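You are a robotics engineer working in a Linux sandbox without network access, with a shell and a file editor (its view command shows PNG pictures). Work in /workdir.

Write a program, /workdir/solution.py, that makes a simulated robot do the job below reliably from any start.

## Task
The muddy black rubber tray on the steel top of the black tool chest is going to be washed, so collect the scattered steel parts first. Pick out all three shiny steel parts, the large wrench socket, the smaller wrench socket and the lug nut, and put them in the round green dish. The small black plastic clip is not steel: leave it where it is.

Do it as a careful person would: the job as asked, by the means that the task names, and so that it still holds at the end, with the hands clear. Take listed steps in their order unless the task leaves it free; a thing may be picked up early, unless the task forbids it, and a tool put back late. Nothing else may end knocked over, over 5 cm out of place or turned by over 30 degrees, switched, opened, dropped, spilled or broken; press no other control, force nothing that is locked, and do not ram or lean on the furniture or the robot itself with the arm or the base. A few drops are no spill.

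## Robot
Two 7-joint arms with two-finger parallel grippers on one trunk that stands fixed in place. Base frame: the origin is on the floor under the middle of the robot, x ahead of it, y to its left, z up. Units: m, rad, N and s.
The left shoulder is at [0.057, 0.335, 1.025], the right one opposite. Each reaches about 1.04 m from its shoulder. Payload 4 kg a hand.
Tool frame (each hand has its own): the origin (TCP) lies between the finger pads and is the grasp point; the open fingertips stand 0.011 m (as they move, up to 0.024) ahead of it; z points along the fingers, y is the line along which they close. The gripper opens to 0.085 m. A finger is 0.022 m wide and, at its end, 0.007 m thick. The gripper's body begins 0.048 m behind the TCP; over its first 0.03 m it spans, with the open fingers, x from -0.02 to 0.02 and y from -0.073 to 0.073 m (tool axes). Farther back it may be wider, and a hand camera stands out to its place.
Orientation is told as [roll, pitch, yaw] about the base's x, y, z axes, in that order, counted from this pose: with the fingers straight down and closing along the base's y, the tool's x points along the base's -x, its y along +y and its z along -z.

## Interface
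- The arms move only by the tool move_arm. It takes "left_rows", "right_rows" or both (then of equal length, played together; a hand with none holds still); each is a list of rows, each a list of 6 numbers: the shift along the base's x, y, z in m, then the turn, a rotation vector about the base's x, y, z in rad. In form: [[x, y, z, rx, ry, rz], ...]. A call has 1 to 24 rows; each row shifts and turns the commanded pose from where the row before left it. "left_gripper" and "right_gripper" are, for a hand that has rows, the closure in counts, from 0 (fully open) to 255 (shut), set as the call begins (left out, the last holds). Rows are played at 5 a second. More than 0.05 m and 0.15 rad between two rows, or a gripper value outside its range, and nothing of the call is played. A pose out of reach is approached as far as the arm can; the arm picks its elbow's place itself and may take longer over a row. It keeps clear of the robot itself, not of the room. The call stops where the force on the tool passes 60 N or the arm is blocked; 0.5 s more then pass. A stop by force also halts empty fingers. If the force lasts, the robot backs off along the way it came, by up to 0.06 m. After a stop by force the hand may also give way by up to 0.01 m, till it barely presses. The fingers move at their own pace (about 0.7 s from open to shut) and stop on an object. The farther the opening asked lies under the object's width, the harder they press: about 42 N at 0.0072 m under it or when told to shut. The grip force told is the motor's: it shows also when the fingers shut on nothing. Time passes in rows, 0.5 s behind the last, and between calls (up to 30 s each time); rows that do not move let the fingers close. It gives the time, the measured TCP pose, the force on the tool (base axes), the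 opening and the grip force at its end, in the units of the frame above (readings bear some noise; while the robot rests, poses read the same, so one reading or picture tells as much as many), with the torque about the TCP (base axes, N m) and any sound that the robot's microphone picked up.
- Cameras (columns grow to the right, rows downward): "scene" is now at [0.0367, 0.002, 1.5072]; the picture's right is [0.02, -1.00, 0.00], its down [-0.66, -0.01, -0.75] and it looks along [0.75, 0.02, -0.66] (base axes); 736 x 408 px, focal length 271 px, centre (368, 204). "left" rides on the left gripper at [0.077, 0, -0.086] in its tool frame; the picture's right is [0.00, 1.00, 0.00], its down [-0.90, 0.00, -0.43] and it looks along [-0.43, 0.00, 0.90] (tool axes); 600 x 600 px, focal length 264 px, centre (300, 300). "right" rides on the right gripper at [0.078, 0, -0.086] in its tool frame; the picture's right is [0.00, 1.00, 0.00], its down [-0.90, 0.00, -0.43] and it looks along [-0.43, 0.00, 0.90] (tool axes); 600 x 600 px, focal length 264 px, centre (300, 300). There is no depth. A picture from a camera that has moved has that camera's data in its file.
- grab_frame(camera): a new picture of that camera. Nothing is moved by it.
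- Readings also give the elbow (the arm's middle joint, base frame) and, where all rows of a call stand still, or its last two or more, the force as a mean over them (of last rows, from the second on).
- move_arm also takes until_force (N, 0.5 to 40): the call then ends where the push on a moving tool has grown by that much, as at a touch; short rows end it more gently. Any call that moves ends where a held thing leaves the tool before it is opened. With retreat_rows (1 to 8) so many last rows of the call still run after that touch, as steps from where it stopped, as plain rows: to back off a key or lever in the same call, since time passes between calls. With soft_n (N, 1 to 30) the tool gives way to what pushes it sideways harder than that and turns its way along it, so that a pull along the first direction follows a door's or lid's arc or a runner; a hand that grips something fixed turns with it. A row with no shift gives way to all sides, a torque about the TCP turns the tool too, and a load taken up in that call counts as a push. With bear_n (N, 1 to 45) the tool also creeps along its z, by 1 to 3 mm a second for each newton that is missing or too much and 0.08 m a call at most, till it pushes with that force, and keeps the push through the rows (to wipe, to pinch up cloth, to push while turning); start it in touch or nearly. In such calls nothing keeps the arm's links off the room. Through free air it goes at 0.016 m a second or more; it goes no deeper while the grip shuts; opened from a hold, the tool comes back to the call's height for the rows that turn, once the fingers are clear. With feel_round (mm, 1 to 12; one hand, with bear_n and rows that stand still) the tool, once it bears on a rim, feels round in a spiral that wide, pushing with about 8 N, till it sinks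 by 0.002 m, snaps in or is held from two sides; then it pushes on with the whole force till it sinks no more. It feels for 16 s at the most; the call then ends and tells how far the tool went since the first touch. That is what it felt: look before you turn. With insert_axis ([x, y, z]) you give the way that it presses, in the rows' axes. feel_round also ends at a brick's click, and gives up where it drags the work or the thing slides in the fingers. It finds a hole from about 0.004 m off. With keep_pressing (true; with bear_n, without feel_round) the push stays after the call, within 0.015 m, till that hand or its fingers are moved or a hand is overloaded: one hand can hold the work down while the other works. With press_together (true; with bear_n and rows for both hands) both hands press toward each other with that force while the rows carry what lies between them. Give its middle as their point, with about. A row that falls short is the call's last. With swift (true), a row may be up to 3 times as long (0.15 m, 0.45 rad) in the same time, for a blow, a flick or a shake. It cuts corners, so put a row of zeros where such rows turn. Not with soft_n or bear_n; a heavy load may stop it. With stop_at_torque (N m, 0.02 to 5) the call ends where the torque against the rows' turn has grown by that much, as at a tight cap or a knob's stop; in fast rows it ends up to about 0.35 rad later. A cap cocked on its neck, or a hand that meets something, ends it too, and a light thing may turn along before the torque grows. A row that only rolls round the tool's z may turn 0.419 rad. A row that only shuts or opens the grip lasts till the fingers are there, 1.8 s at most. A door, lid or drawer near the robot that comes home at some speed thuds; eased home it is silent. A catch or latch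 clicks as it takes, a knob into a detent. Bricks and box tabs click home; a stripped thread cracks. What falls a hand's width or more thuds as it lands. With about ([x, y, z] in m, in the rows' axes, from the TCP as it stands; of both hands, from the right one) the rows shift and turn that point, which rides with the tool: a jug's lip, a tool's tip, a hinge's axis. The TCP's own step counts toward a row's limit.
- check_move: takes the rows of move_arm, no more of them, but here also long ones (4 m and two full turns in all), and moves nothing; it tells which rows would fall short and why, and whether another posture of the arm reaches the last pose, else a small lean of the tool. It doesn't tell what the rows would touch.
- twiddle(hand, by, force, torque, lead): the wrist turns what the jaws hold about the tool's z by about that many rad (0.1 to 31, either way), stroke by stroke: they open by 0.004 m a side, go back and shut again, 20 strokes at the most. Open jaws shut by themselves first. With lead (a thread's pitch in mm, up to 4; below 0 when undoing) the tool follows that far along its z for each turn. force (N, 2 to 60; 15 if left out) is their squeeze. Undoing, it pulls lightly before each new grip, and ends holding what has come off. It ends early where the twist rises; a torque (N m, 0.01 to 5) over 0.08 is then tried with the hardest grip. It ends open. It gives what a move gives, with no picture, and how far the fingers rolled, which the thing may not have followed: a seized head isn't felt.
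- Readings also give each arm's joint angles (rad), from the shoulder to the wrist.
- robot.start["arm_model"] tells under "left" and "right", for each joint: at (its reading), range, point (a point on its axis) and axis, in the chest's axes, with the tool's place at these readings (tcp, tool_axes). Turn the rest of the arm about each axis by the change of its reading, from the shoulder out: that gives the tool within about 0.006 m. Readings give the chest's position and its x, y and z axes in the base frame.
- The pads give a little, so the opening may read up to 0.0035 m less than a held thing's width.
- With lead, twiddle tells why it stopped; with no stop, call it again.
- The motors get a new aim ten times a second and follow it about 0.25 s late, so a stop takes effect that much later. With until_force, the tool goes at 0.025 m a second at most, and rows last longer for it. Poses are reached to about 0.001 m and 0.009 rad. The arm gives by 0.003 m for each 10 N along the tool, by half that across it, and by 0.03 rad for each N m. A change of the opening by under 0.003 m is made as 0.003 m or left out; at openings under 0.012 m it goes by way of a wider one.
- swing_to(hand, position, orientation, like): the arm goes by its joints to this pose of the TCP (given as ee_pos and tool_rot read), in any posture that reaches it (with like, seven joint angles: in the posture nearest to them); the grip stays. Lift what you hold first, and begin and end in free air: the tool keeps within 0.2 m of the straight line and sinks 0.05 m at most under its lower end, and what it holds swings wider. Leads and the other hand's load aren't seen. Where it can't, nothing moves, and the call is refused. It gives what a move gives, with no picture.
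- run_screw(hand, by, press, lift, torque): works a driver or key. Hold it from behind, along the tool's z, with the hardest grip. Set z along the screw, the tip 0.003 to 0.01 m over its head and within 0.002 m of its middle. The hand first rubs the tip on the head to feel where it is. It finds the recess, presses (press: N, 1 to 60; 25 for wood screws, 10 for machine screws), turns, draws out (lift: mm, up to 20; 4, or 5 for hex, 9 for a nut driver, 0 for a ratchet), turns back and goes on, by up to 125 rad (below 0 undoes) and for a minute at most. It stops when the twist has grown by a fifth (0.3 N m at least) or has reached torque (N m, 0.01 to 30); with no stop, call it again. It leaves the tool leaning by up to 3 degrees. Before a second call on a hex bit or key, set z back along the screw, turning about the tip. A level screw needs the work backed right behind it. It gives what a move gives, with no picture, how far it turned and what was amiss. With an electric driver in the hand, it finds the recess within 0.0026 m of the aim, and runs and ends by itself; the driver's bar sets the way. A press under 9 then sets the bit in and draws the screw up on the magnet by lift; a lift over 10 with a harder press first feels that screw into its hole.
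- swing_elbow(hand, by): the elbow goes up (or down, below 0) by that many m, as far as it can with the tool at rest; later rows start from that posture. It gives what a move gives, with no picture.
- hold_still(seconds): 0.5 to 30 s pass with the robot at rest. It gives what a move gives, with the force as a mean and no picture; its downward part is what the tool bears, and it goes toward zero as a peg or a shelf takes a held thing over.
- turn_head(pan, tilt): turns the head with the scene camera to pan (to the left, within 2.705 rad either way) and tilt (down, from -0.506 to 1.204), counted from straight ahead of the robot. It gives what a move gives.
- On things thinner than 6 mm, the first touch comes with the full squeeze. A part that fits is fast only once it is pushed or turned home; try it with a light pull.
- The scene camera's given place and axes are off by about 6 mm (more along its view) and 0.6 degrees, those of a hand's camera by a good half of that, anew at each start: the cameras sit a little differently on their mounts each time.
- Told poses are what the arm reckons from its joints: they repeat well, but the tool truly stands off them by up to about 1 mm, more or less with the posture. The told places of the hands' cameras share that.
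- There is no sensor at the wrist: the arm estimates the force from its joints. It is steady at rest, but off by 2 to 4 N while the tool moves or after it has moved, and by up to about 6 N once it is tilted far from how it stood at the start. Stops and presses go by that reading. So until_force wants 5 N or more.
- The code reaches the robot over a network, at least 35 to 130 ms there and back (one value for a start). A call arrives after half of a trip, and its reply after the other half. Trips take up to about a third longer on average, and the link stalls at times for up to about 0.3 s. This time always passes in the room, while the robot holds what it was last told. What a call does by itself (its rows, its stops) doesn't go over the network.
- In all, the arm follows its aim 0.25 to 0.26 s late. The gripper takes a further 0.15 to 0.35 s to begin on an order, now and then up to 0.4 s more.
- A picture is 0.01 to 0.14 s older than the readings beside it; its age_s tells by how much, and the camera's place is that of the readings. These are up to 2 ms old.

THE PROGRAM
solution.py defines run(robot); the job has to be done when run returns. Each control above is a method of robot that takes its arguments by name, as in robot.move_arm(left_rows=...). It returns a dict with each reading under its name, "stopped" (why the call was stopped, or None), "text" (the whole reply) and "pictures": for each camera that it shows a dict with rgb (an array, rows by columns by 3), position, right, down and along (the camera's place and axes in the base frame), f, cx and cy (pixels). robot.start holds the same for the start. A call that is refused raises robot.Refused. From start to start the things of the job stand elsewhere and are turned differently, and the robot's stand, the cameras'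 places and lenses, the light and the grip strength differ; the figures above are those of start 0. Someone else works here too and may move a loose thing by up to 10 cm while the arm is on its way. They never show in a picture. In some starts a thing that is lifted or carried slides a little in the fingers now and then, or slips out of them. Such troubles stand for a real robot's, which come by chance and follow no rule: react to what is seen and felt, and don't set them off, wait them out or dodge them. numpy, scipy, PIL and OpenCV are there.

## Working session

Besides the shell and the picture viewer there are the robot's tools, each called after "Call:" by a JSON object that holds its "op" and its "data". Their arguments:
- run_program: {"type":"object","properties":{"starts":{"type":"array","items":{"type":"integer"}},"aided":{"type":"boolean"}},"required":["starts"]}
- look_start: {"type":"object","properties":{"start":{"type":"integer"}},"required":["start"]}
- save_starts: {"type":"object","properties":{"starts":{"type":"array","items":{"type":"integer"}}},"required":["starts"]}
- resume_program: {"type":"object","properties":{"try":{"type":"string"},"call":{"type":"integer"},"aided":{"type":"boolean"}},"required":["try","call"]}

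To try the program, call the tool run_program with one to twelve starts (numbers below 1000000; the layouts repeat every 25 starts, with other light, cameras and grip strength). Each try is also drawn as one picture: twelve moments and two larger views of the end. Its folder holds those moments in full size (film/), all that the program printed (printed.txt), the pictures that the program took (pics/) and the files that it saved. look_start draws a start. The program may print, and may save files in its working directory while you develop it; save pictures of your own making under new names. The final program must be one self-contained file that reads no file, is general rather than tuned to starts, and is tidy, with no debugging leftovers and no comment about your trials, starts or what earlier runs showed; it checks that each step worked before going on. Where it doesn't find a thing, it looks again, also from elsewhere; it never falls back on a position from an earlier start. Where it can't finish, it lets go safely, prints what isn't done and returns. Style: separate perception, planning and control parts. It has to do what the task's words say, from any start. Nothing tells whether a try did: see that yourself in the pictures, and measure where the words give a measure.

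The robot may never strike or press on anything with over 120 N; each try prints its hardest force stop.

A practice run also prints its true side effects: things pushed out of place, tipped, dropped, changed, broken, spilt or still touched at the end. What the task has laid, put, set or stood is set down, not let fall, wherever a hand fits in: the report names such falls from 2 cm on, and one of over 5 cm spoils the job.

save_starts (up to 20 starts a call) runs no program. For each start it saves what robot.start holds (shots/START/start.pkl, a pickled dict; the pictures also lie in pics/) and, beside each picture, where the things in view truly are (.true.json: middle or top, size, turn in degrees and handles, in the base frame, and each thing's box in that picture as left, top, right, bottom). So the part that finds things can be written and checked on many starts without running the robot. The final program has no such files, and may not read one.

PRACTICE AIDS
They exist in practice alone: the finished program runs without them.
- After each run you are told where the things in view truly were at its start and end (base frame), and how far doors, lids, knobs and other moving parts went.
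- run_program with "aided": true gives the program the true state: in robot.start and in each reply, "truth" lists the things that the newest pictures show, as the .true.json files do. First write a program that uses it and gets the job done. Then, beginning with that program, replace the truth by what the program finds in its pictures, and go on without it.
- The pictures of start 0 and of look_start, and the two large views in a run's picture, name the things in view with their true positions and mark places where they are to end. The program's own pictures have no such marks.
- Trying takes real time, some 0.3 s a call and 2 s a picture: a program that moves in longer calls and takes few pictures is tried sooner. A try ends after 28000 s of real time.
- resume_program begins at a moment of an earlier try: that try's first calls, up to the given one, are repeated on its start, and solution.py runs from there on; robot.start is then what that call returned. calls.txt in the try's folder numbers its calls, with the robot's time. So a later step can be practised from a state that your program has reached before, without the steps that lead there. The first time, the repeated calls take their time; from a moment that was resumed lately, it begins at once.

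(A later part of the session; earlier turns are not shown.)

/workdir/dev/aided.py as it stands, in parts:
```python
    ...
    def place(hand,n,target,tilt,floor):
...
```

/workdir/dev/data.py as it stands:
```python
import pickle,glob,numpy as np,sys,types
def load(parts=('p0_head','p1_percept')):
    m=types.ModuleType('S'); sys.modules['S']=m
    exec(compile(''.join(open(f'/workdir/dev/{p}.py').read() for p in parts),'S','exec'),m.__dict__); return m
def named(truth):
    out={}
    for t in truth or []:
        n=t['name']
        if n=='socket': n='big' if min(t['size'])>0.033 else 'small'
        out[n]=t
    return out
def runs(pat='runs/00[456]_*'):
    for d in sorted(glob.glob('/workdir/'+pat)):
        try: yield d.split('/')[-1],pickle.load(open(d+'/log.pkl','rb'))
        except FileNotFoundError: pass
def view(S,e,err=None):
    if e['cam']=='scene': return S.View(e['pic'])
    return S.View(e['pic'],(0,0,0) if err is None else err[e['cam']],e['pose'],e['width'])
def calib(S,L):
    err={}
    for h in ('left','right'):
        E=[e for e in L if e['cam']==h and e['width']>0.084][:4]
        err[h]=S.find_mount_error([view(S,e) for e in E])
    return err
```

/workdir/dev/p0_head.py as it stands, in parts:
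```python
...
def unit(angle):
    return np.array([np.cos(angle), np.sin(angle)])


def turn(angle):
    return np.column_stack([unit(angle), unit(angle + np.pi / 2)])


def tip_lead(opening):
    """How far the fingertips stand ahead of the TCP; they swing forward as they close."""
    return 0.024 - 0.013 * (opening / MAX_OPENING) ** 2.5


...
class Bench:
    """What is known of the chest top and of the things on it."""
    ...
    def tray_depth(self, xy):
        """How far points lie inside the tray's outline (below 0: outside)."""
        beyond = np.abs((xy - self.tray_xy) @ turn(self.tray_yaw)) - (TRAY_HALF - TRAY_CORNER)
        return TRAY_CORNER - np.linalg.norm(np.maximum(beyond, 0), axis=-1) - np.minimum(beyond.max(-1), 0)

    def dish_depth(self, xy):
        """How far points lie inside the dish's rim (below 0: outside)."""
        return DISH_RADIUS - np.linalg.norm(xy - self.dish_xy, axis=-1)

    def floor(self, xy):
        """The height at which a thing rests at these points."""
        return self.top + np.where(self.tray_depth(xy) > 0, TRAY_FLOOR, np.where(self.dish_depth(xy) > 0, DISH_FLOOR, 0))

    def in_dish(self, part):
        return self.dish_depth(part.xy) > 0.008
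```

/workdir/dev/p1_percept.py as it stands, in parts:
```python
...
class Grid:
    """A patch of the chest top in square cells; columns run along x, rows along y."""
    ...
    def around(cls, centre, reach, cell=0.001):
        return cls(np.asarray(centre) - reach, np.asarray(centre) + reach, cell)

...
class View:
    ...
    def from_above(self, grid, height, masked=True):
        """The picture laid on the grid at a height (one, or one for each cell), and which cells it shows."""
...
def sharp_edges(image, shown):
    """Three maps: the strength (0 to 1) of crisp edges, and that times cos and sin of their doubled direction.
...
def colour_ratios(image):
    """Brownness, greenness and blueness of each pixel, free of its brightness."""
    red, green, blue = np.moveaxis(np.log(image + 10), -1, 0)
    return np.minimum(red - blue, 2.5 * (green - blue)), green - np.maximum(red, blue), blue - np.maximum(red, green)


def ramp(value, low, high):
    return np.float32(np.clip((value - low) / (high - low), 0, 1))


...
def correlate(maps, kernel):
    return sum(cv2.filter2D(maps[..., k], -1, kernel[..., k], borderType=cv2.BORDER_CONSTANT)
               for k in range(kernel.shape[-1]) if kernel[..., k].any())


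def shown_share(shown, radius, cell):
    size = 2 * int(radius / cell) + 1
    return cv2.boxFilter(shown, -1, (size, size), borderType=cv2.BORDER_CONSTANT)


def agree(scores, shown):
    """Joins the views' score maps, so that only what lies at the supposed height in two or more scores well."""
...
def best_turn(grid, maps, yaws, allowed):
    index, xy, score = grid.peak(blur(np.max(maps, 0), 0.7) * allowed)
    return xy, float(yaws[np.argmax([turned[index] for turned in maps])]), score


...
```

```bash
cd /workdir; cat > dev/mkcases.py <<'E'
import sys; sys.path.insert(0,'dev')
from data import *
S=load()
K=dict(zip(('big','small','lug nut'),S.KINDS))
cases=[]
for name,L in runs('runs/00[67]_*'):
    err=calib(S,L); T={}
    for i,e in enumerate(L):
        T.update(named(e['truth']))
        w=e['tag'].split(' ',1)
        if w[0] not in('find','near') or L[i-1]['tag']!=e['tag'] or L[i-2]['tag']==e['tag']: continue
        if w[1] not in named(e['truth']) or w[1] not in named(L[i-1]['truth']): continue
        cases.append(dict(name=name,tag=w[0],n=w[1],T=dict(T),E=[{k:v for k,v in x.items() if k!='truth'} for x in L[i-1:i+1]],err=err))
pickle.dump(cases,open('/tmp/cases.pkl','wb')); print(len(cases),sum(c['T'][c['n']]['tilt']>30 for c in cases))
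import cv2
tiles=[]
for c in cases:
    t=c['T'][c['n']]
    if t['tilt']<30 or c['tag']!='near' or '007' not in c['name']: continue
    g=S.Grid.around(t['centre'][:2],0.03,0.0005)
    tiles.append(np.vstack([(255*(view(S,e,c['err']).from_above(g,t['centre'][2]+0.003)[0]/255)**0.7)[::-1][:120,:120] for e in c['E']]))
while len(tiles)%11: tiles.append(0*tiles[0])
cv2.imwrite('a.png',np.uint8(np.vstack([np.hstack(tiles[i:i+11]) for i in range(0,len(tiles),11)])[...,::-1]))
E
python dev/mkcases.py
```

```text
140 104
```

View /workdir/a.png

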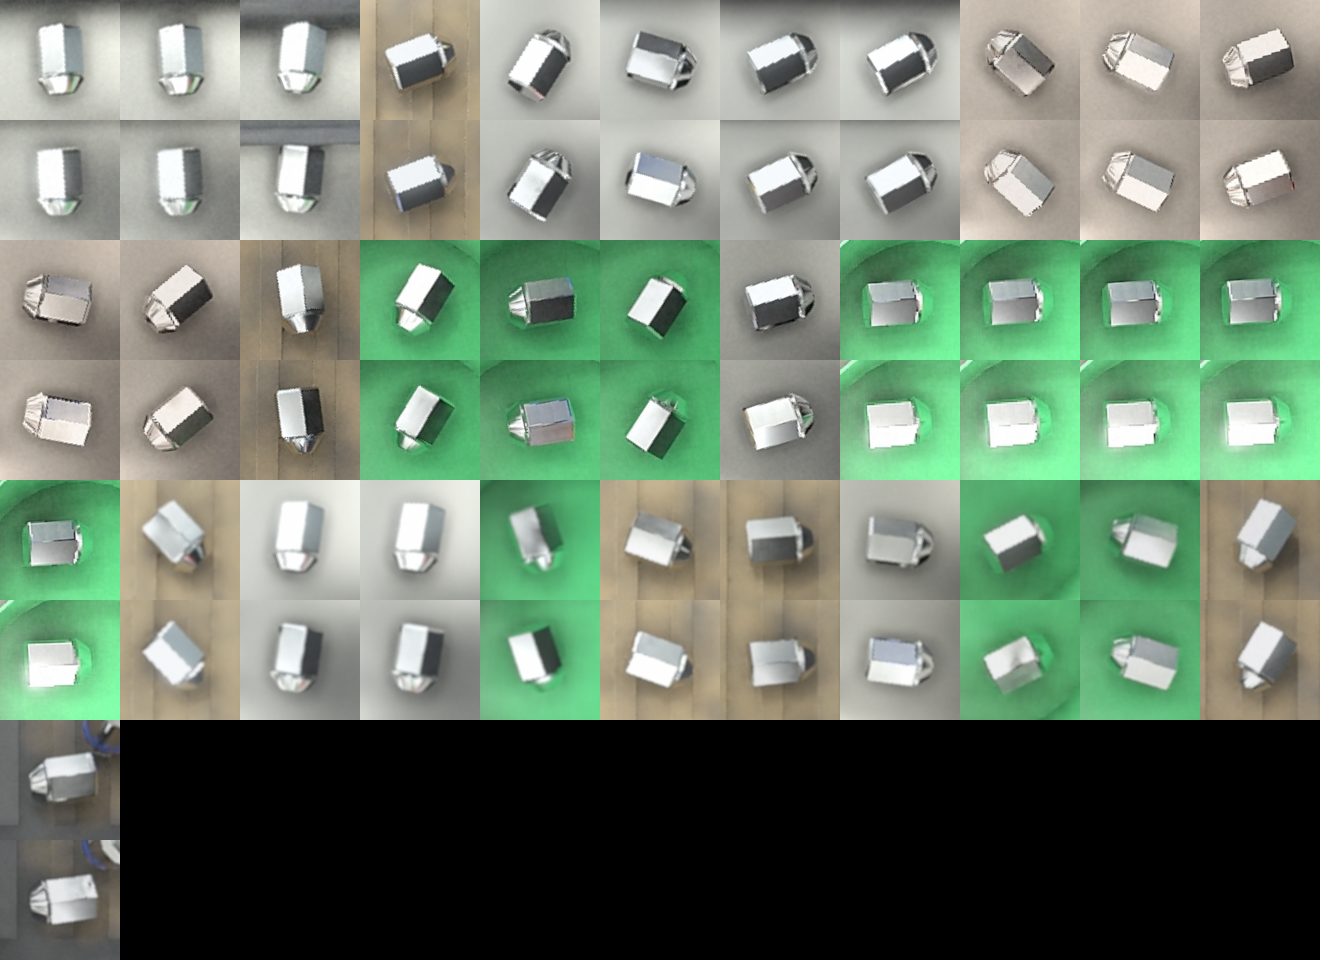

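```bash
cd /workdir; cat > dev/t9.py <<'E'
import sys; sys.path.insert(0,'dev')
from data import *
import cv2,time,os
S=load()
K=dict(zip(('big','small','lug nut'),S.KINDS))
cases=pickle.load(open('/tmp/cases.pkl','rb'))
CELL=0.0015
def prep():
    out=[]
    for c in cases:
        T=c['T']; n=c['n']; k=K[n]; t=T[n]; xy=np.array(t['centre'][:2])
        if t['tilt']<30: continue
        b=S.Bench(tray_xy=np.array(T['molded floor liner']['centre'][:2]),tray_yaw=np.pi/2,dish_xy=np.array(T['detergent dish']['centre'][:2]))
        g=S.Grid.around(xy,0.16); ok=np.linalg.norm(g.xy-xy,axis=-1)<0.14
        for m in K:
            if m!=n: ok&=np.linalg.norm(g.xy-T[m]['centre'][:2],axis=-1)>K[m].width/2+0.012
        if 'trim clip' in T: ok&=np.linalg.norm(g.xy-T['trim clip']['centre'][:2],axis=-1)>0.018
        cues=[];shown=[]
        for e in c['E']:
            im,seen=view(S,e,c['err']).from_above(g,b.floor(g.xy)+0.65*k.width)
            cues.append(np.dstack([S.sharp_edges(im,seen),seen*S.ramp(S.colour_ratios(im)[2],0.15,0.4)])); shown.append(S.shown_share(seen,0.45*k.length,g.cell)>0.85)
        out.append(dict(name=c['name'][4:]+c['tag'][0],n=n,xy=xy,yaw=(t['yaw']+90)%180,g=g,ok=ok,cues=cues,shown=shown,key=T.get('chest key'),b=b))
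    return out
def evaluate(P,kernels,which,verbose=True,step=15):
    res=[]
    for p in P:
        if p['n'] not in which: continue
        k=K[p['n']]; g=p['g']; yaws=np.radians(np.arange(0,360,step))
        maps=[]
        for y in yaws:
            ks=kernels(k,y,g.cell)
            maps.append(S.agree([np.prod([np.maximum(S.correlate(c,q),0) for q in ks],0)**(1/len(ks)) for c in p['cues']],p['shown']))
        d=np.linalg.norm(g.xy-p['xy'],axis=-1)
        xy,yaw,s=S.best_turn(g,maps,yaws,d<0.014); xf,_,f=S.best_turn(g,maps,yaws,p['ok']&(d>0.03))
        dy=(np.degrees(yaw)-p['yaw']+90)%180-90
        dk=np.linalg.norm(xf-p['key']['centre'][:2]) if p['key'] else 1
        res.append((s,f,np.linalg.norm(xy-p['xy'])*1e3,abs(dy)))
        if verbose and (s<f+0.06 or res[-1][2]>6 or abs(dy)>20): print('   ',p['name'],p['n'],f"s {s:.2f} f {f:.2f} e {res[-1][2]:.0f} dy {dy:.0f} key {dk*1e3:.0f} ftray {1e3*p['b'].tray_depth(xf):.0f} fdish {1e3*p['b'].dish_depth(xf):.0f}")
    r=np.array(res); print(len(r),'true',np.round(np.percentile(r[:,0],[0,5,25,50]),2),'false',np.round(np.percentile(r[:,1],[50,75,95,100]),2),'err',np.round(np.percentile(r[:,2],[50,90,100]),1),'yaw',np.round(np.percentile(r[:,3],[50,90,100])))
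def frame(kind,yaw,cell):
    reach=(int((np.hypot(kind.length,kind.width)/2+0.010)/cell)+0.5)*cell
    return np.moveaxis((S.Grid.around((0,0),reach,cell).xy+cell/2)@S.turn(yaw),-1,0)
def mean_over(r): return np.float32(r)/np.sum(r)
def ori(w,yaw,iso=0,blue=0): return np.float32(np.dstack([iso+0*w,w*np.cos(2*yaw),w*np.sin(2*yaw),blue+0*w]))
E
cat > dev/t10.py <<'E'
from t9 import *
P=prep()
def v1(pen=0.5,iso=0.0):
    def f(kind,yaw,cell):
        a,b=frame(kind,yaw,cell); L,W=kind.length/2,kind.width/2
        out=np.maximum(np.abs(a)-L,np.abs(b)-W)
        around=mean_over((out>0.004)&(out<0.009))
        body=mean_over((a>-0.4*L)&(a<L)&(np.abs(b)<W+0.002))
        top=mean_over(np.exp(-((a-L)/0.002)**2)*(np.abs(b)<0.9*W))
        seat=mean_over((a>-L-0.001)&(a<-0.3*L)&(np.abs(b)<0.9*W))
        return [ori(-body,yaw,-pen*around), ori(top,yaw,-pen*around), ori(0.5*seat,yaw,0.5*seat-pen*around)]
    return f
for pen in (0,0.5):
    print(pen); evaluate(P,v1(pen),['lug nut'])
E
cd dev; time python t10.py
```

```text
0
    start25f lug nut s 0.18 f 0.17 e 6 dy 58 key 395 ftray -39 fdish -258
    start25n lug nut s 0.23 f 0.16 e 14 dy -47 key 394 ftray -38 fdish -257
    start35f lug nut s 0.00 f 0.03 e 226 dy 44 key 278 ftray 14 fdish -233
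    start35n lug nut s 0.21 f 0.16 e 6 dy -1 key 373 ftray -32 fdish -333
    start50f lug nut s 0.32 f 0.14 e 6 dy 5 key 206 ftray 2 fdish -181
    start53f lug nut s 0.09 f 0.07 e 3 dy -6 key 418 ftray 13 fdish -440
    start53f lug nut s 0.00 f 0.00 e 226 dy -28 key 170 ftray -79 fdish -236
    start54f lug nut s 0.22 f 0.27 e 0 dy -2 key 3 ftray -179 fdish -201
    start54f lug nut s 0.05 f 0.06 e 11 dy -5 key 196 ftray 16 fdish -284
    start54f lug nut s 0.00 f 0.07 e 226 dy 10 key 211 ftray -212 fdish 5
    start55f lug nut s 0.25 f 0.34 e 8 dy 23 key 585 ftray 40 fdish -417
    start56f lug nut s 0.00 f 0.07 e 226 dy -5 key 253 ftray -6 fdish -93
    start56f lug nut s 0.08 f 0.16 e 1 dy 10 key 209 ftray -114 fdish 17
    start56f lug nut s 0.13 f 0.16 e 14 dy 26 key 221 ftray -112 fdish 17
    start60f lug nut s 0.23 f 0.25 e 6 dy -5 key 457 ftray -58 fdish -420
    start60n lug nut s 0.26 f 0.24 e 2 dy -5 key 459 ftray -58 fdish -422
    start61f lug nut s 0.18 f 0.14 e 5 dy 2 key 12 ftray -229 fdish -35
    start61f lug nut s 0.26 f 0.21 e 3 dy 7 key 336 ftray -64 fdish -202
84 true [0.   0.06 0.26 0.29] false [0.13 0.15 0.24 0.34] err [  2.    6.1 226.3] yaw [ 5. 10. 58.]
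0.5
    start25f lug nut s 0.05 f 0.01 e 6 dy 58 key 247 ftray 55 fdish -221
    start25n lug nut s 0.03 f 0.01 e 2 dy 58 key 289 ftray 102 fdish -267
    start34n lug nut s 0.15 f 0.02 e 7 dy 6 key 269 ftray 49 fdish -119
    start35f lug nut s 0.00 f 0.02 e 226 dy 44 key 185 ftray 34 fdish -237
    start35n lug nut s 0.08 f 0.03 e 7 dy -1 key 189 ftray 53 fdish -267
    start50f lug nut s 0.13 f 0.01 e 6 dy -4 key 191 ftray 3 fdish -250
    start53f lug nut s 0.06 f 0.03 e 3 dy -6 key 315 ftray 65 fdish -376
    start53f lug nut s 0.00 f 0.00 e 226 dy -28 key 170 ftray -79 fdish -235
    start54f lug nut s 0.13 f 0.22 e 0 dy -2 key 4 ftray -179 fdish -202
    start54f lug nut s 0.03 f 0.00 e 8 dy 25 key 47 ftray -161 fdish -163
    start54f lug nut s 0.00 f 0.01 e 226 dy 10 key 246 ftray -0 fdish -197
    start55f lug nut s 0.16 f 0.11 e 5 dy 8 key 585 ftray 40 fdish -417
    start56f lug nut s 0.00 f 0.00 e 226 dy -5 key 252 ftray -82 fdish -27
    start56f lug nut s 0.05 f 0.00 e 4 dy -5 key 218 ftray -113 fdish 16
    start56f lug nut s 0.05 f 0.01 e 4 dy -4 key 220 ftray -111 fdish 16
    start60f lug nut s 0.11 f 0.13 e 9 dy 85 key 458 ftray -59 fdish -421
    start60n lug nut s 0.08 f 0.11 e 3 dy -5 key 460 ftray -59 fdish -424
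    start61n lug nut s 0.06 f 0.03 e 10 dy 7 key 333 ftray 58 fdish -162
84 true [0.   0.03 0.14 0.2 ] false [0.02 0.04 0.06 0.22] err [  2.2   6.5 226.3] yaw [ 5. 10. 85.]
real	8m45.573s
user	8m34.815s
sys	0m1.855s
```

```bash
cd /workdir/dev; cat > t10.py <<'E'
from t9 import *
P=[p for p in prep()]
def v2(pen):
    def f(kind,yaw,cell):
        a,b=frame(kind,yaw,cell); L,W=kind.length/2,kind.width/2
        out=np.maximum(np.abs(a)-L,np.abs(b)-W)
        around=mean_over((out>0.004)&(out<0.009))
        body=mean_over((a>-0.4*L)&(a<L)&(np.abs(b)<W+0.002))
        top=mean_over(np.exp(-((a-L)/0.002)**2)*(np.abs(b)<0.9*W))
        seat=mean_over((a>-L-0.001)&(a<-0.3*L)&(np.abs(b)<0.9*W))
        return [ori(-0.7*body,yaw,0.3*body-pen*around), ori(0.7*top,yaw,0.3*top-pen*around), ori(0.4*seat,yaw,0.6*seat-pen*around)]
    return f
evaluate(P,v2(0.6),['lug nut'])
E
(OMP_NUM_THREADS=1 python t10.py > /tmp/t10.out 2>&1 &) ; sed -n 1,60p kin.py; cat ../runs/007_start61/calls.txt | head -30
```

```text
import numpy as np, pickle
from scipy.spatial.transform import Rotation as Rot
from scipy.optimize import least_squares
class Arm:
    def __init__(s, start, hand):
        m=start['arm_model'][hand]; s.q0=np.array(m['at']); s.rng=np.array(m['range'])
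        s.P=np.array(m['point']); s.A=np.array(m['axis']); s.A/=np.linalg.norm(s.A,axis=1)[:,None]
        s.tcp=np.array(m['tcp']); s.R0=np.array(m['tool_axes']).T; s.c=np.array(start['chest position'])
    def fk(s,q):
        R=np.eye(3); t=np.zeros(3); pts=[]
        for p,a,d in zip(s.P,s.A,q-s.q0):
            pts.append(R@p+t+s.c)
            Rj=Rot.from_rotvec(a*d).as_matrix(); t=t+R@(p-Rj@p); R=R@Rj
        return R@s.tcp+t+s.c, R@s.R0, np.array(pts)
    def ik(s,p,R,q):
        def f(x):
            a,b,_=s.fk(x); return np.r_[a-p,0.3*Rot.from_matrix(b@R.T).as_rotvec(),1e-3*x[2]]
        r=least_squares(f,np.clip(q,s.rng[:,0]+.06,s.rng[:,1]-.06),bounds=(s.rng[:,0]+.05,s.rng[:,1]-.05))
        return r.x,np.linalg.norm(r.fun[:6])
def frame(az,tilt):
    z=np.array([np.sin(tilt)*np.cos(az),np.sin(tilt)*np.sin(az),-np.cos(tilt)])
    x=np.array([np.cos(tilt)*np.cos(az),np.cos(tilt)*np.sin(az),np.sin(tilt)])
    return np.c_[x,np.cross(z,x),z]
if __name__=='__main__':
    st=pickle.load(open('shots/0/start.pkl','rb'))
    for h in ['right','left']:
        a=Arm(st,h); print(np.linalg.norm(a.P[3]-a.P[1]),np.linalg.norm(a.P[5]-a.P[3]),np.linalg.norm(a.tcp-a.P[5]))
    a=Arm(st,'right')
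    for z in [1.04,1.10,1.16,1.22]:
      for tilt in [0,15,25,35,45,55]:
        ok=[]
        for d in np.arange(0.3,1.02,0.02):
            az=0.6
            p=np.array([0.06+d*np.cos(az),-0.335+d*np.sin(az),z])
            q,e=a.ik(p,frame(az,np.radians(tilt)),np.array([az,0.8,0,0.8,0,1.2,-0.0]))
            if e<1e-3: ok.append(round(d,2))
        print(z,tilt,ok[:1],ok[-1:],len(ok))
    for h,sg in [('right',-1),('left',1)]:
        a=Arm(st,h)
        print(a.ik(np.array([0.65,sg*0.1,1.1]),frame(-sg*0.4,0.6),np.array([0.4*-1*sg*(1 if h=='right' else 1),0.8,0,0.8,0,1.2,0])))
1 7.7 s swing_to
2 15.3 s swing_to
3 16.6 s turn_head
4 16.7 s check_move
5 16.7 s check_move
6 16.8 s check_move
7 16.9 s grab_frame
8 20.6 s move_arm
9 21.7 s hold_still
10 21.8 s grab_frame
11 23.2 s move_arm
12 24.2 s hold_still
13 24.3 s grab_frame
14 25.5 s move_arm
15 26.6 s hold_still
16 26.7 s grab_frame
17 28.0 s move_arm
18 29.1 s hold_still
19 29.4 s grab_frame
20 30.3 s move_arm
21 31.4 s hold_still
22 31.5 s grab_frame
23 32.5 s move_arm
24 34.9 s move_arm
25 36.6 s move_arm
26 38.4 s move_arm
27 40.2 s move_arm
28 42.2 s move_arm
29 42.9 s move_arm
30 44.3 s move_arm
```

```bash
sleep 100; cat /tmp/t10.out; cd /workdir; python - <<'E'
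import pickle,numpy as np
for k in range(12):
    st=pickle.load(open(f'shots/{k}/start.pkl','rb'))
    print(k,st['chest position'],st['left_ee_pos'],st['right_ee_pos'],st['right_tool_rot'],st['head pan, tilt'])
m=st['arm_model']['right']; print(np.round(m['point'],3),m['range'],m['tcp'])
E
```

```text
0 [0.0001, 0.0001, 1.025] [0.306, 0.5787, 1.2379] [0.3461, -0.1477, 1.2376] [0.0, 0.0, 0.0] [0.021, 0.716]
1 [0.0002, -0.0001, 1.0246] [0.2945, 0.5902, 1.2375] [0.3529, -0.1312, 1.2377] [0.0, 0.0, -0.002] [0.14, 0.445]
2 [-0.0001, 0.0, 1.0248] [0.3438, 0.5346, 1.2375] [0.3162, -0.2034, 1.2375] [0.002, 0.0, 0.0] [-0.316, 0.618]
3 [-0.0001, -0.0001, 1.0246] [0.298, 0.587, 1.2373] [0.3608, -0.1068, 1.2371] [0.0, 0.0, 0.0] [-0.157, 0.667]
4 [-0.0001, -0.0, 1.0249] [0.3546, 0.1259, 1.2379] [0.3435, -0.1531, 1.237] [0.0, 0.002, -0.002] [-0.265, 0.497]
5 [0.0002, 0.0, 1.0248] [0.2994, 0.5844, 1.2382] [0.361, -0.1061, 1.2376] [0.0, 0.0, 0.0] [0.086, 0.73]
6 [-0.0001, -0.0001, 1.0248] [0.3331, 0.5491, 1.2381] [0.316, -0.2047, 1.2378] [0.0, 0.0, -0.002] [-0.361, 0.431]
7 [-0.0001, -0.0, 1.0247] [0.3199, 0.5643, 1.2378] [0.3432, -0.1543, 1.2377] [0.0, 0.0, 0.0] [-0.012, 0.412]
8 [0.0002, -0.0, 1.0249] [0.338, 0.1645, 1.238] [0.3482, -0.1425, 1.2375] [0.0, 0.0, 0.0] [0.035, 0.517]
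9 [0.0001, -0.0001, 1.0247] [0.3616, 0.1043, 1.2372] [0.3467, -0.1455, 1.2377] [0.0, 0.0, 0.0] [-0.286, 0.559]
10 [-0.0, -0.0002, 1.0248] [0.3308, 0.5519, 1.2378] [0.3369, -0.1688, 1.238] [0.0, 0.0, -0.002] [-0.367, 0.723]
11 [-0.0002, 0.0001, 1.0246] [0.299, 0.5858, 1.2378] [0.344, -0.152, 1.2374] [0.0, 0.0, 0.0] [0.206, 0.724]
[[ 0.06  -0.33  -0.128]
 [ 0.063 -0.335  0.   ]
 [ 0.083 -0.331  0.21 ]
 [ 0.096 -0.316  0.419]
 [ 0.26  -0.205  0.488]
 [ 0.344 -0.152  0.522]
 [ 0.344 -0.152  0.355]] [[-3.05433, 3.05433], [-2.19911, 2.19911], [-3.05433, 3.05433], [0.03491, 2.53073], [-3.05433, 3.05433], [-2.04204, 2.04204], [-3.05433, 3.05433]] [0.344, -0.1519, 0.2129]
```

```bash
cd /workdir/dev; cat > p2_plan.py <<'E'


# ======================================================================================
# Planning
# ======================================================================================

SHOULDERS = {"right": np.array([0.06, -0.335, 1.025]), "left": np.array([0.06, 0.335, 1.025])}
ARM_SPAN, HAND_LENGTH = 0.720, 0.3095       # shoulder to wrist, nearly stretched; wrist to TCP
LEANS = np.radians([35, 40, 45, 50, 55])    # the chest is too high for fingers that point straight down
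GRASP_DEPTH = 0.012                         # a part's middle lies this far ahead of the TCP
HOVER = 0.090                               # TCP height over the chest top at which the fingers clear everything
TIP_GAP = 0.004                             # least height of the fingertips over the floor
RELEASE_SLACK = 0.006                       # each finger opens this far to let go
CARRY_MARGIN = 0.018                        # room under a carried part, which may slide down in the fingers
DISH_SLOTS = ((0.022, -0.022), (0.022, 0.026), (-0.022, 0.0))   # ahead and to the left, as the arm comes


@dataclass(frozen=True)
class Pose:
    """A pose of a hand: the place between its pads, the TCP's height, and where to and how far the fingers lean."""
    xy: np.ndarray
    z: float
    heading: float
    lean: float

    @property
    def axes(self):
        ahead, sin, cos = unit(self.heading), np.sin(self.lean), np.cos(self.lean)
        return np.column_stack([[*(cos * ahead), sin], [ahead[1], -ahead[0], 0], [*(sin * ahead), -cos]])

    @property
    def tcp(self):
        return np.array([*(self.xy - GRASP_DEPTH * np.sin(self.lean) * unit(self.heading)), self.z])


@dataclass(frozen=True)
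class Grasp:
    """How a hand takes a part: its pose, the part's width between the pads and the opening on the way down."""
    side: str
    part: Part
    pose: Pose
    width: float
    opening: float
    above_foot: float       # the TCP's height over the part's underside

    def part_at(self, pose):
        """The held part when the hand is at another pose of the same lean."""
        turned = pose.heading - self.pose.heading
        return replace(self.part, xy=pose.xy + turn(turned) @ (self.part.xy - self.pose.xy), yaw=self.part.yaw + turned)


def wrap(angle, period=2 * np.pi):
    return (angle + period / 2) % period - period / 2


def bearing(side, xy):
    """The direction from an arm's shoulder to a place."""
    x, y = xy - SHOULDERS[side][:2]
    return float(np.arctan2(y, x))


def in_reach(side, pose):
    return np.linalg.norm(pose.tcp - HAND_LENGTH * pose.axes[:, 2] - SHOULDERS[side]) < ARM_SPAN


def least_lean(side, xy, z, heading=None):
    """The least lean with which an arm gets to a place, or None."""
    heading = bearing(side, xy) if heading is None else heading
    return next((lean for lean in LEANS if in_reach(side, Pose(xy, z, heading, lean))), None)


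def lean_for_dish(side, bench):
    """The least lean with which an arm gets all over the dish, or None."""
    far_side = bench.dish_xy + 0.025 * unit(bearing(side, bench.dish_xy))
    return least_lean(side, far_side, bench.top + HOVER)


# ---- where to look from --------------------------------------------------------------

def parking_pose(side, bench):
    outward = np.sign(SHOULDERS[side][1])
    return Pose(np.array([0.42, 0.55 * outward]), bench.top + 0.235, 0.5 * outward, LEANS[0])


def side_for(xy, bench):
    """The hand that looks at a place and works there: the one on the dish's side, if it gets there."""
    near, far = sorted(SHOULDERS, key=lambda side: np.linalg.norm(bench.dish_xy - SHOULDERS[side][:2]))
    if in_reach(near, Pose(xy, bench.top + HOVER, bearing(near, xy), LEANS[2])):
        return near
    return min((near, far), key=lambda side: np.linalg.norm(xy - SHOULDERS[side][:2]))


def viewpoints(side, spot, offsets, bench):
    """Poses that look at a spot; each offset is (back from it, to its left, above the chest top)."""
    heading = bearing(side, spot)
    poses = []
    for back, left, height in offsets:
        while True:
            xy = spot + turn(heading) @ (-back, left)
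            lean = least_lean(side, xy, bench.top + height, heading)
            if lean is not None and lean <= LEANS[2]:
                break
            back += 0.01
        poses.append(Pose(xy, bench.top + height, heading, lean))
    return poses


def search_spots(guess, bench):
    """Spots that cover the tray, the dish and the chest top round them, the nearest to the guess first."""
    low = np.minimum(bench.tray_xy - (0.15, 0.21), bench.dish_xy - 0.10)
    high = np.maximum(bench.tray_xy + (0.10, 0.21), bench.dish_xy + 0.05)
    columns, rows = (np.linspace(a, b, int((b - a) / 0.13) + 2) for a, b in zip(low, high))
    lattice = np.stack(np.meshgrid(columns, rows), -1).reshape(-1, 2)
    return [guess, *sorted(lattice, key=lambda spot: np.linalg.norm(spot - guess))]


# ---- room for the hand ---------------------------------------------------------------

def finger_points(width, opening):
    """Points (tool frame) on the underside of the space that the fingers sweep between two openings."""
    points = []
    for gap in {width, (width + opening) / 2, opening}:
        for first, last in np.array(gripper_sections(gap)[:3]):
            for half, inner, outer, z in np.linspace(first, last, 8):
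                points.extend((-half, y, z) for y in np.linspace(inner, outer, 4))
        half, inner, outer, z = gripper_sections(gap)[0][0]
        points.extend((x, y, z) for x in (-half / 2, 0, half / 2, half) for y in np.linspace(inner, outer, 3))
    return np.vstack([points, np.array(points) * (1, -1, 1)])


def clearance(points, bench, ignored):
    """How far the nearest of the points stays from the walls of tray and dish and from the small things."""
    xy, height = points[:, :2], points[:, 2] - bench.top
    gaps = []
    for depth, floor, rim, walls in ((bench.tray_depth(xy), TRAY_FLOOR, TRAY_RIM, TRAY_WALL),
                                     (bench.dish_depth(xy), DISH_FLOOR, DISH_RIM, DISH_WALL)):
        gaps.append(np.max([-depth, depth - np.interp(height, (floor, rim), walls), height - rim], 0))
    for centre, radius, top in bench.obstacles(ignored):
        gaps.append(np.maximum(np.linalg.norm(xy - centre, axis=1) - radius, points[:, 2] - top))
    return float(np.min(gaps))


def ways_to_grip(part, outward):
    """Headings from which to take a part, each with the part's width between the pads and a cost."""
    for heading in outward + np.radians(np.arange(-100, 101, 5 if part.lying else 10)):
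        cost = 0.002 * abs(heading - outward)
        if not part.lying:
            off_flats = 0 if part.kind.bore else abs(wrap(heading + np.pi / 2 - part.yaw, np.pi / 3))
            yield heading, part.kind.width, cost + 0.004 * off_flats
            continue
        across, by_ends = abs(wrap(heading - part.yaw, np.pi)), abs(wrap(heading + np.pi / 2 - part.yaw, np.pi))
        if across < np.radians(25):
            yield heading, part.kind.width, cost + 0.008 * across
        elif by_ends < np.radians(10):
            yield heading, part.kind.length, cost + 0.002 + 0.015 * by_ends


def plan_grasps(part, bench, blocked):
    """Grasps of a part with their clearances, the best first; those like a blocked one come late."""
    floor = bench.floor(part.xy)
    highest = part.height / 2 - 0.005 if part.lying else part.height - 0.008
    tip_heights = [height for height in TIP_GAP + np.arange(0, 0.03, 0.007) if height <= max(highest, TIP_GAP)]
    swept, options = {}, []
    for side in SHOULDERS:
        for_dish = lean_for_dish(side, bench)
        for heading, width, cost in ways_to_grip(part, bearing(side, part.xy)):
            lean = least_lean(side, part.xy, bench.top + HOVER, heading)
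            if lean is None:
                continue
            lean = max(lean, for_dish or 0)
            cost += 0.008 * (lean - LEANS[0]) + 0.005 * (for_dish is None)
            cost += 0.004 * sum(np.linalg.norm(old.part.xy - part.xy) < 0.015 and abs(old.pose.heading - heading) < 0.3
                                for old in blocked)
            spread = np.ptp(part.outline() @ unit(heading + np.pi / 2))
            for slack, tip_height, shift in product((0.014, 0.008, 0.004), tip_heights, (0, -0.005, 0.005)):
                opening = round(spread + 2 * slack, 3)
                if (width, opening) not in swept:
                    swept[width, opening] = finger_points(width, opening)
                above_foot = tip_height + tip_lead(width) * np.cos(lean) + PAD_HALF * np.sin(lean)
                pose = Pose(part.xy + shift * unit(heading), floor + above_foot, heading, lean)
                room = clearance(pose.tcp + swept[width, opening] @ pose.axes.T, bench, part.kind)
                merit = min(room, 0.7 * slack) - cost - 0.2 * (tip_height - TIP_GAP) - 0.3 * abs(shift)
                options.append((merit, room, Grasp(side, part, pose, width, opening, above_foot)))
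    return [(room, grasp) for _, room, grasp in sorted(options, key=lambda option: -option[0])]


def plan_release(grasp, bench, spots, wish, enough, shunned=()):
    """The pose in which to set a held part down: at one of the spots, near the wish, with enough room; or None."""
    fingers = finger_points(grasp.width, grasp.width + 2 * RELEASE_SLACK)
    best, best_merit = None, -np.inf
    for spot, swing in product(sorted(spots, key=lambda xy: np.linalg.norm(xy - wish)), np.radians([0, -20, 20, -40, 40])):
        cost = 0.08 * np.linalg.norm(spot - wish) + 0.002 * abs(swing)
        floor = bench.floor(spot)
        pose = Pose(spot, floor + grasp.above_foot, bearing(grasp.side, wish) + swing, grasp.pose.lean)
        if enough - cost <= best_merit or any(np.linalg.norm(spot - xy) < 0.015 for xy in shunned):
            continue
        if not in_reach(grasp.side, replace(pose, z=bench.top + HOVER)):
            continue
        foot = np.insert(grasp.part_at(pose).outline(), 2, floor, axis=1)
        room = clearance(np.vstack([foot, pose.tcp + fingers @ pose.axes.T]), bench, grasp.part.kind)
        if min(room, enough) - cost > best_merit:
            best, best_merit = pose, min(room, enough) - cost
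    return best


def plan_into_dish(grasp, bench, shunned=()):
    """Where in the dish a held part goes: the far side fills first, so that the hand has room for the last part."""
    taken = sum(bench.in_dish(part) for part in bench.parts.values() if part.kind != grasp.part.kind)
    wish = bench.dish_xy + turn(bearing(grasp.side, bench.dish_xy)) @ DISH_SLOTS[taken]
    spots = Grid.around(bench.dish_xy, DISH_RADIUS, 0.003).xy.reshape(-1, 2)
    return plan_release(grasp, bench, spots[bench.dish_depth(spots) > DISH_WALL[0] + grasp.part.radius], wish, 0.007, shunned)


def plan_onto_tray(grasp, bench, shunned=()):
    """A free place on the tray, toward the dish, from where either hand can take a part."""
    towards = bench.dish_xy - bench.tray_xy
    wish = bench.tray_xy + 0.06 * towards / np.linalg.norm(towards)
    spots = Grid.around(bench.tray_xy, TRAY_HALF[0], 0.01).xy.reshape(-1, 2)
    return plan_release(grasp, bench, spots[bench.tray_depth(spots) > 0.05], wish, 0.02, shunned)


def carry_height(grasp, start, end, bench):
    """The TCP's height at which a held part clears all that lies on the straight way between two places."""
    way = np.linspace(start, end, 100)
    tops = [top for centre, radius, top in bench.obstacles(grasp.part.kind)
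            if np.linalg.norm(way - centre, axis=1).min() < radius + grasp.part.radius + 0.004]
    return max([bench.top + DISH_RIM, *tops]) + CARRY_MARGIN + grasp.above_foot
E
cat /tmp/t10.out
```

```text
    start25f lug nut s 0.10 f 0.10 e 6 dy 58 key 394 ftray -38 fdish -257
    start25n lug nut s 0.11 f 0.09 e 14 dy -47 key 390 ftray -35 fdish -254
    start34n lug nut s 0.19 f 0.06 e 7 dy 6 key 267 ftray 50 fdish -116
    start35f lug nut s 0.00 f 0.04 e 226 dy 44 key 186 ftray 34 fdish -236
    start53f lug nut s 0.07 f 0.04 e 3 dy -6 key 359 ftray 79 fdish -426
    start53f lug nut s 0.00 f 0.00 e 226 dy -28 key 167 ftray -79 fdish -237
    start54f lug nut s 0.17 f 0.25 e 0 dy -2 key 4 ftray -179 fdish -202
    start54f lug nut s 0.05 f 0.02 e 8 dy 25 key 196 ftray 7 fdish -252
    start54f lug nut s 0.00 f 0.02 e 226 dy 10 key 271 ftray 10 fdish -222
    start55f lug nut s 0.22 f 0.18 e 5 dy 8 key 586 ftray 40 fdish -417
    start56f lug nut s 0.00 f 0.01 e 226 dy -5 key 254 ftray -7 fdish -93
    start56f lug nut s 0.06 f 0.02 e 2 dy 10 key 206 ftray -112 fdish 14
    start56f lug nut s 0.09 f 0.05 e 14 dy 26 key 220 ftray -110 fdish 15
    start57f lug nut s 0.24 f 0.20 e 4 dy 1 key 333 ftray 98 fdish -337
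    start60n lug nut s 0.24 f 0.18 e 2 dy -5 key 460 ftray -59 fdish -424
    start61f lug nut s 0.16 f 0.15 e 3 dy 7 key 336 ftray -64 fdish -202
84 true [0.   0.05 0.2  0.25] false [0.07 0.09 0.18 0.25] err [  2.    6.  226.3] yaw [ 5. 10. 58.]
```

```bash
cd /workdir; cat > dev/t3.py <<'E'
import sys; sys.path.insert(0,'dev')
from data import *
import cv2
S=load()
name,L=list(runs('runs/006_start34'))[0]
err=calib(S,L)
T={}
for e in L:
    if e['tag'] in('start','scene','survey'): T.update(named(e['truth']))
c=np.array(T['molded floor liner']['centre'][:2])
rows=[]
E=[e for e in L if e['tag'] in('hover small','hover lug nut','hover big')]
for z in (1.023,1.044):
  ims=[]
  for e,off in zip(E,([0.09,-0.16],[0.09,0.0],[0.09,0.16])):
    g=S.Grid.around(c+off,0.06,0.0003)
    v=view(S,e,err); im,sh=v.from_above(g,z); print(v.position[:2]-c)
    im=np.clip(im*2.2,0,255)
    b=S.Bench(tray_xy=c,tray_yaw=np.pi/2); d=b.tray_depth(g.xy)
    for k in (0,0.01,0.02):
        m=(np.abs(d-k)<0.00016)&((np.indices(d.shape).sum(0)//4)%4==0); im[m]=(255,0,0)
    ims.append(im[::-1][:400,:400])
  rows.append(np.hstack(ims))
cv2.imwrite('a.png',np.uint8(np.vstack(rows)[...,::-1]))
E
python dev/t3.py
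```

```text
[-0.04453259 -0.11575217]
[ 0.04489705 -0.00454432]
[0.03562946 0.11388947]
[-0.04453259 -0.11575217]
[ 0.04489705 -0.00454432]
[0.03562946 0.11388947]
```

View /workdir/a.png

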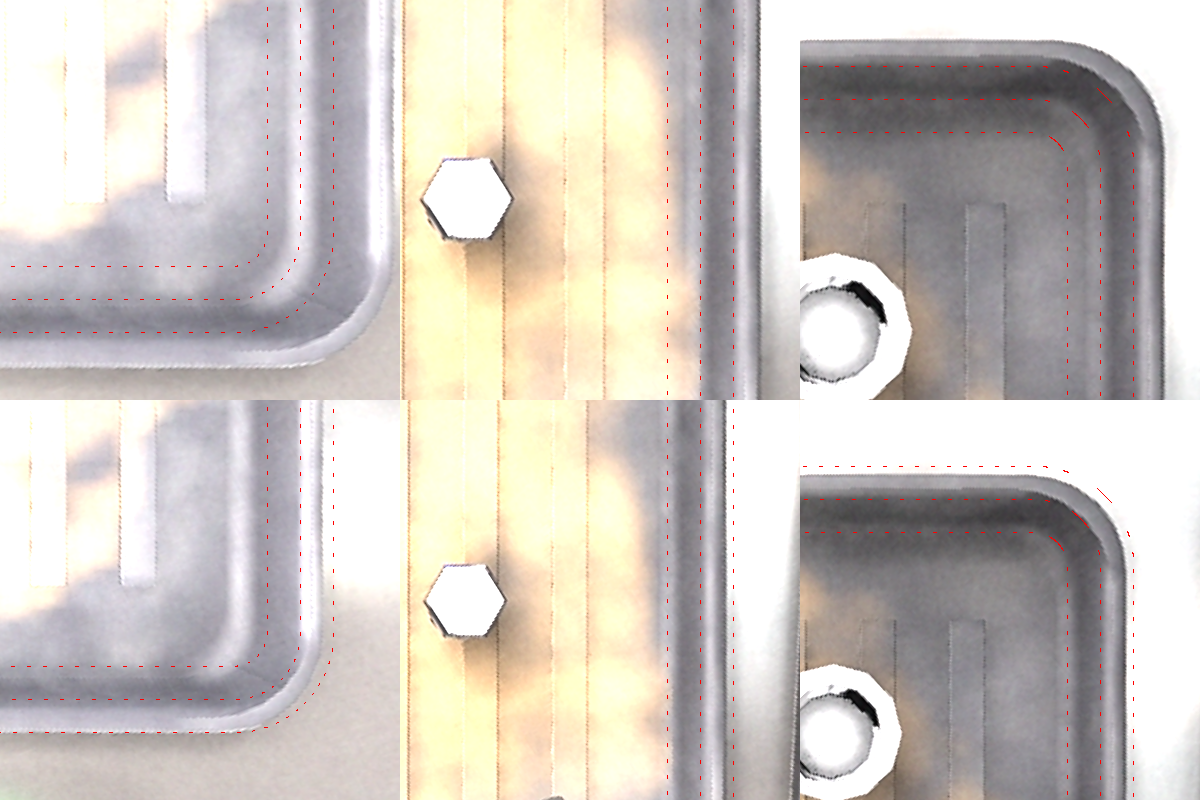

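```bash
cd /workdir; cat > dev/t11.py <<'E'
import sys; sys.path.insert(0,'dev')
from data import *
S=load(); seen=set(); out=[]
for name,L in runs('runs/00[4567]_*'):
    T={}
    for e in L:
        N=named(e['truth']); T.update(N)
        if 'molded floor liner' not in T or 'detergent dish' not in T: continue
        b=S.Bench(tray_xy=np.array(T['molded floor liner']['centre'][:2]),tray_yaw=np.pi/2,dish_xy=np.array(T['detergent dish']['centre'][:2]))
        for n in('big','small','lug nut'):
            if n not in N or N[n]['centre'][2]>1.046: continue
            t=N[n]; c=np.array(t['centre'][:2]); key=(name,n,tuple(np.round(c*300)))
            if key in seen: continue
            seen.add(key)
            if abs(b.tray_depth(c))<0.04 or -0.025<b.dish_depth(c)<0.032: out.append((name,n,t['tilt'],t['yaw'],t['centre'][2],round(1e3*b.tray_depth(c)),round(1e3*b.dish_depth(c)),np.round(c-b.tray_xy,3)))
for o in out: print(*o)
E
python dev/t11.py
```

```text
005_start4 small 0 -177.0 1.041 37 -270 [ 0.02  -0.163]
006_start25 lug nut 52 -58.0 1.041 27 -164 [ 0.078 -0.173]
006_start27 lug nut 90 171.0 1.026 -20 -59 [ 0.054 -0.22 ]
006_start27 big 0 -135.0 1.04 -106 32 [ 0.107 -0.306]
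006_start29 small 90 51.0 1.034 -256 30 [ 0.168 -0.448]
006_start31 small 0 -80.0 1.034 -35 -73 [ 0.092 -0.235]
006_start31 lug nut 90 -138.0 1.026 -25 -136 [-0.03  -0.225]
006_start32 lug nut 90 -135.0 1.03 -235 30 [ 0.081 -0.435]
006_start34 small 90 -55.0 1.037 30 -93 [ 0.014 -0.17 ]
006_start34 lug nut 90 24.0 1.026 -43 -19 [ 0.038 -0.243]
006_start36 small 90 130.0 1.03 -27 -57 [ 0.06  -0.227]
006_start36 lug nut 90 -140.0 1.03 -68 27 [ 0.145 -0.257]
007_start50 lug nut 0 -67.0 1.039 23 -169 [ 0.056 -0.177]
007_start50 lug nut 90 4.0 1.026 -31 -142 [ 0.03  -0.231]
007_start50 lug nut 90 -5.0 1.026 -17 -151 [ 0.035 -0.217]
007_start53 lug nut 90 -65.0 1.026 -35 -280 [-0.065 -0.235]
007_start53 lug nut 90 -62.0 1.026 -34 -281 [-0.064 -0.234]
007_start61 lug nut 0 -75.0 1.039 28 -108 [ 0.037 -0.172]
007_start61 lug nut 0 -118.0 1.036 -70 25 [ 0.157 -0.252]
```

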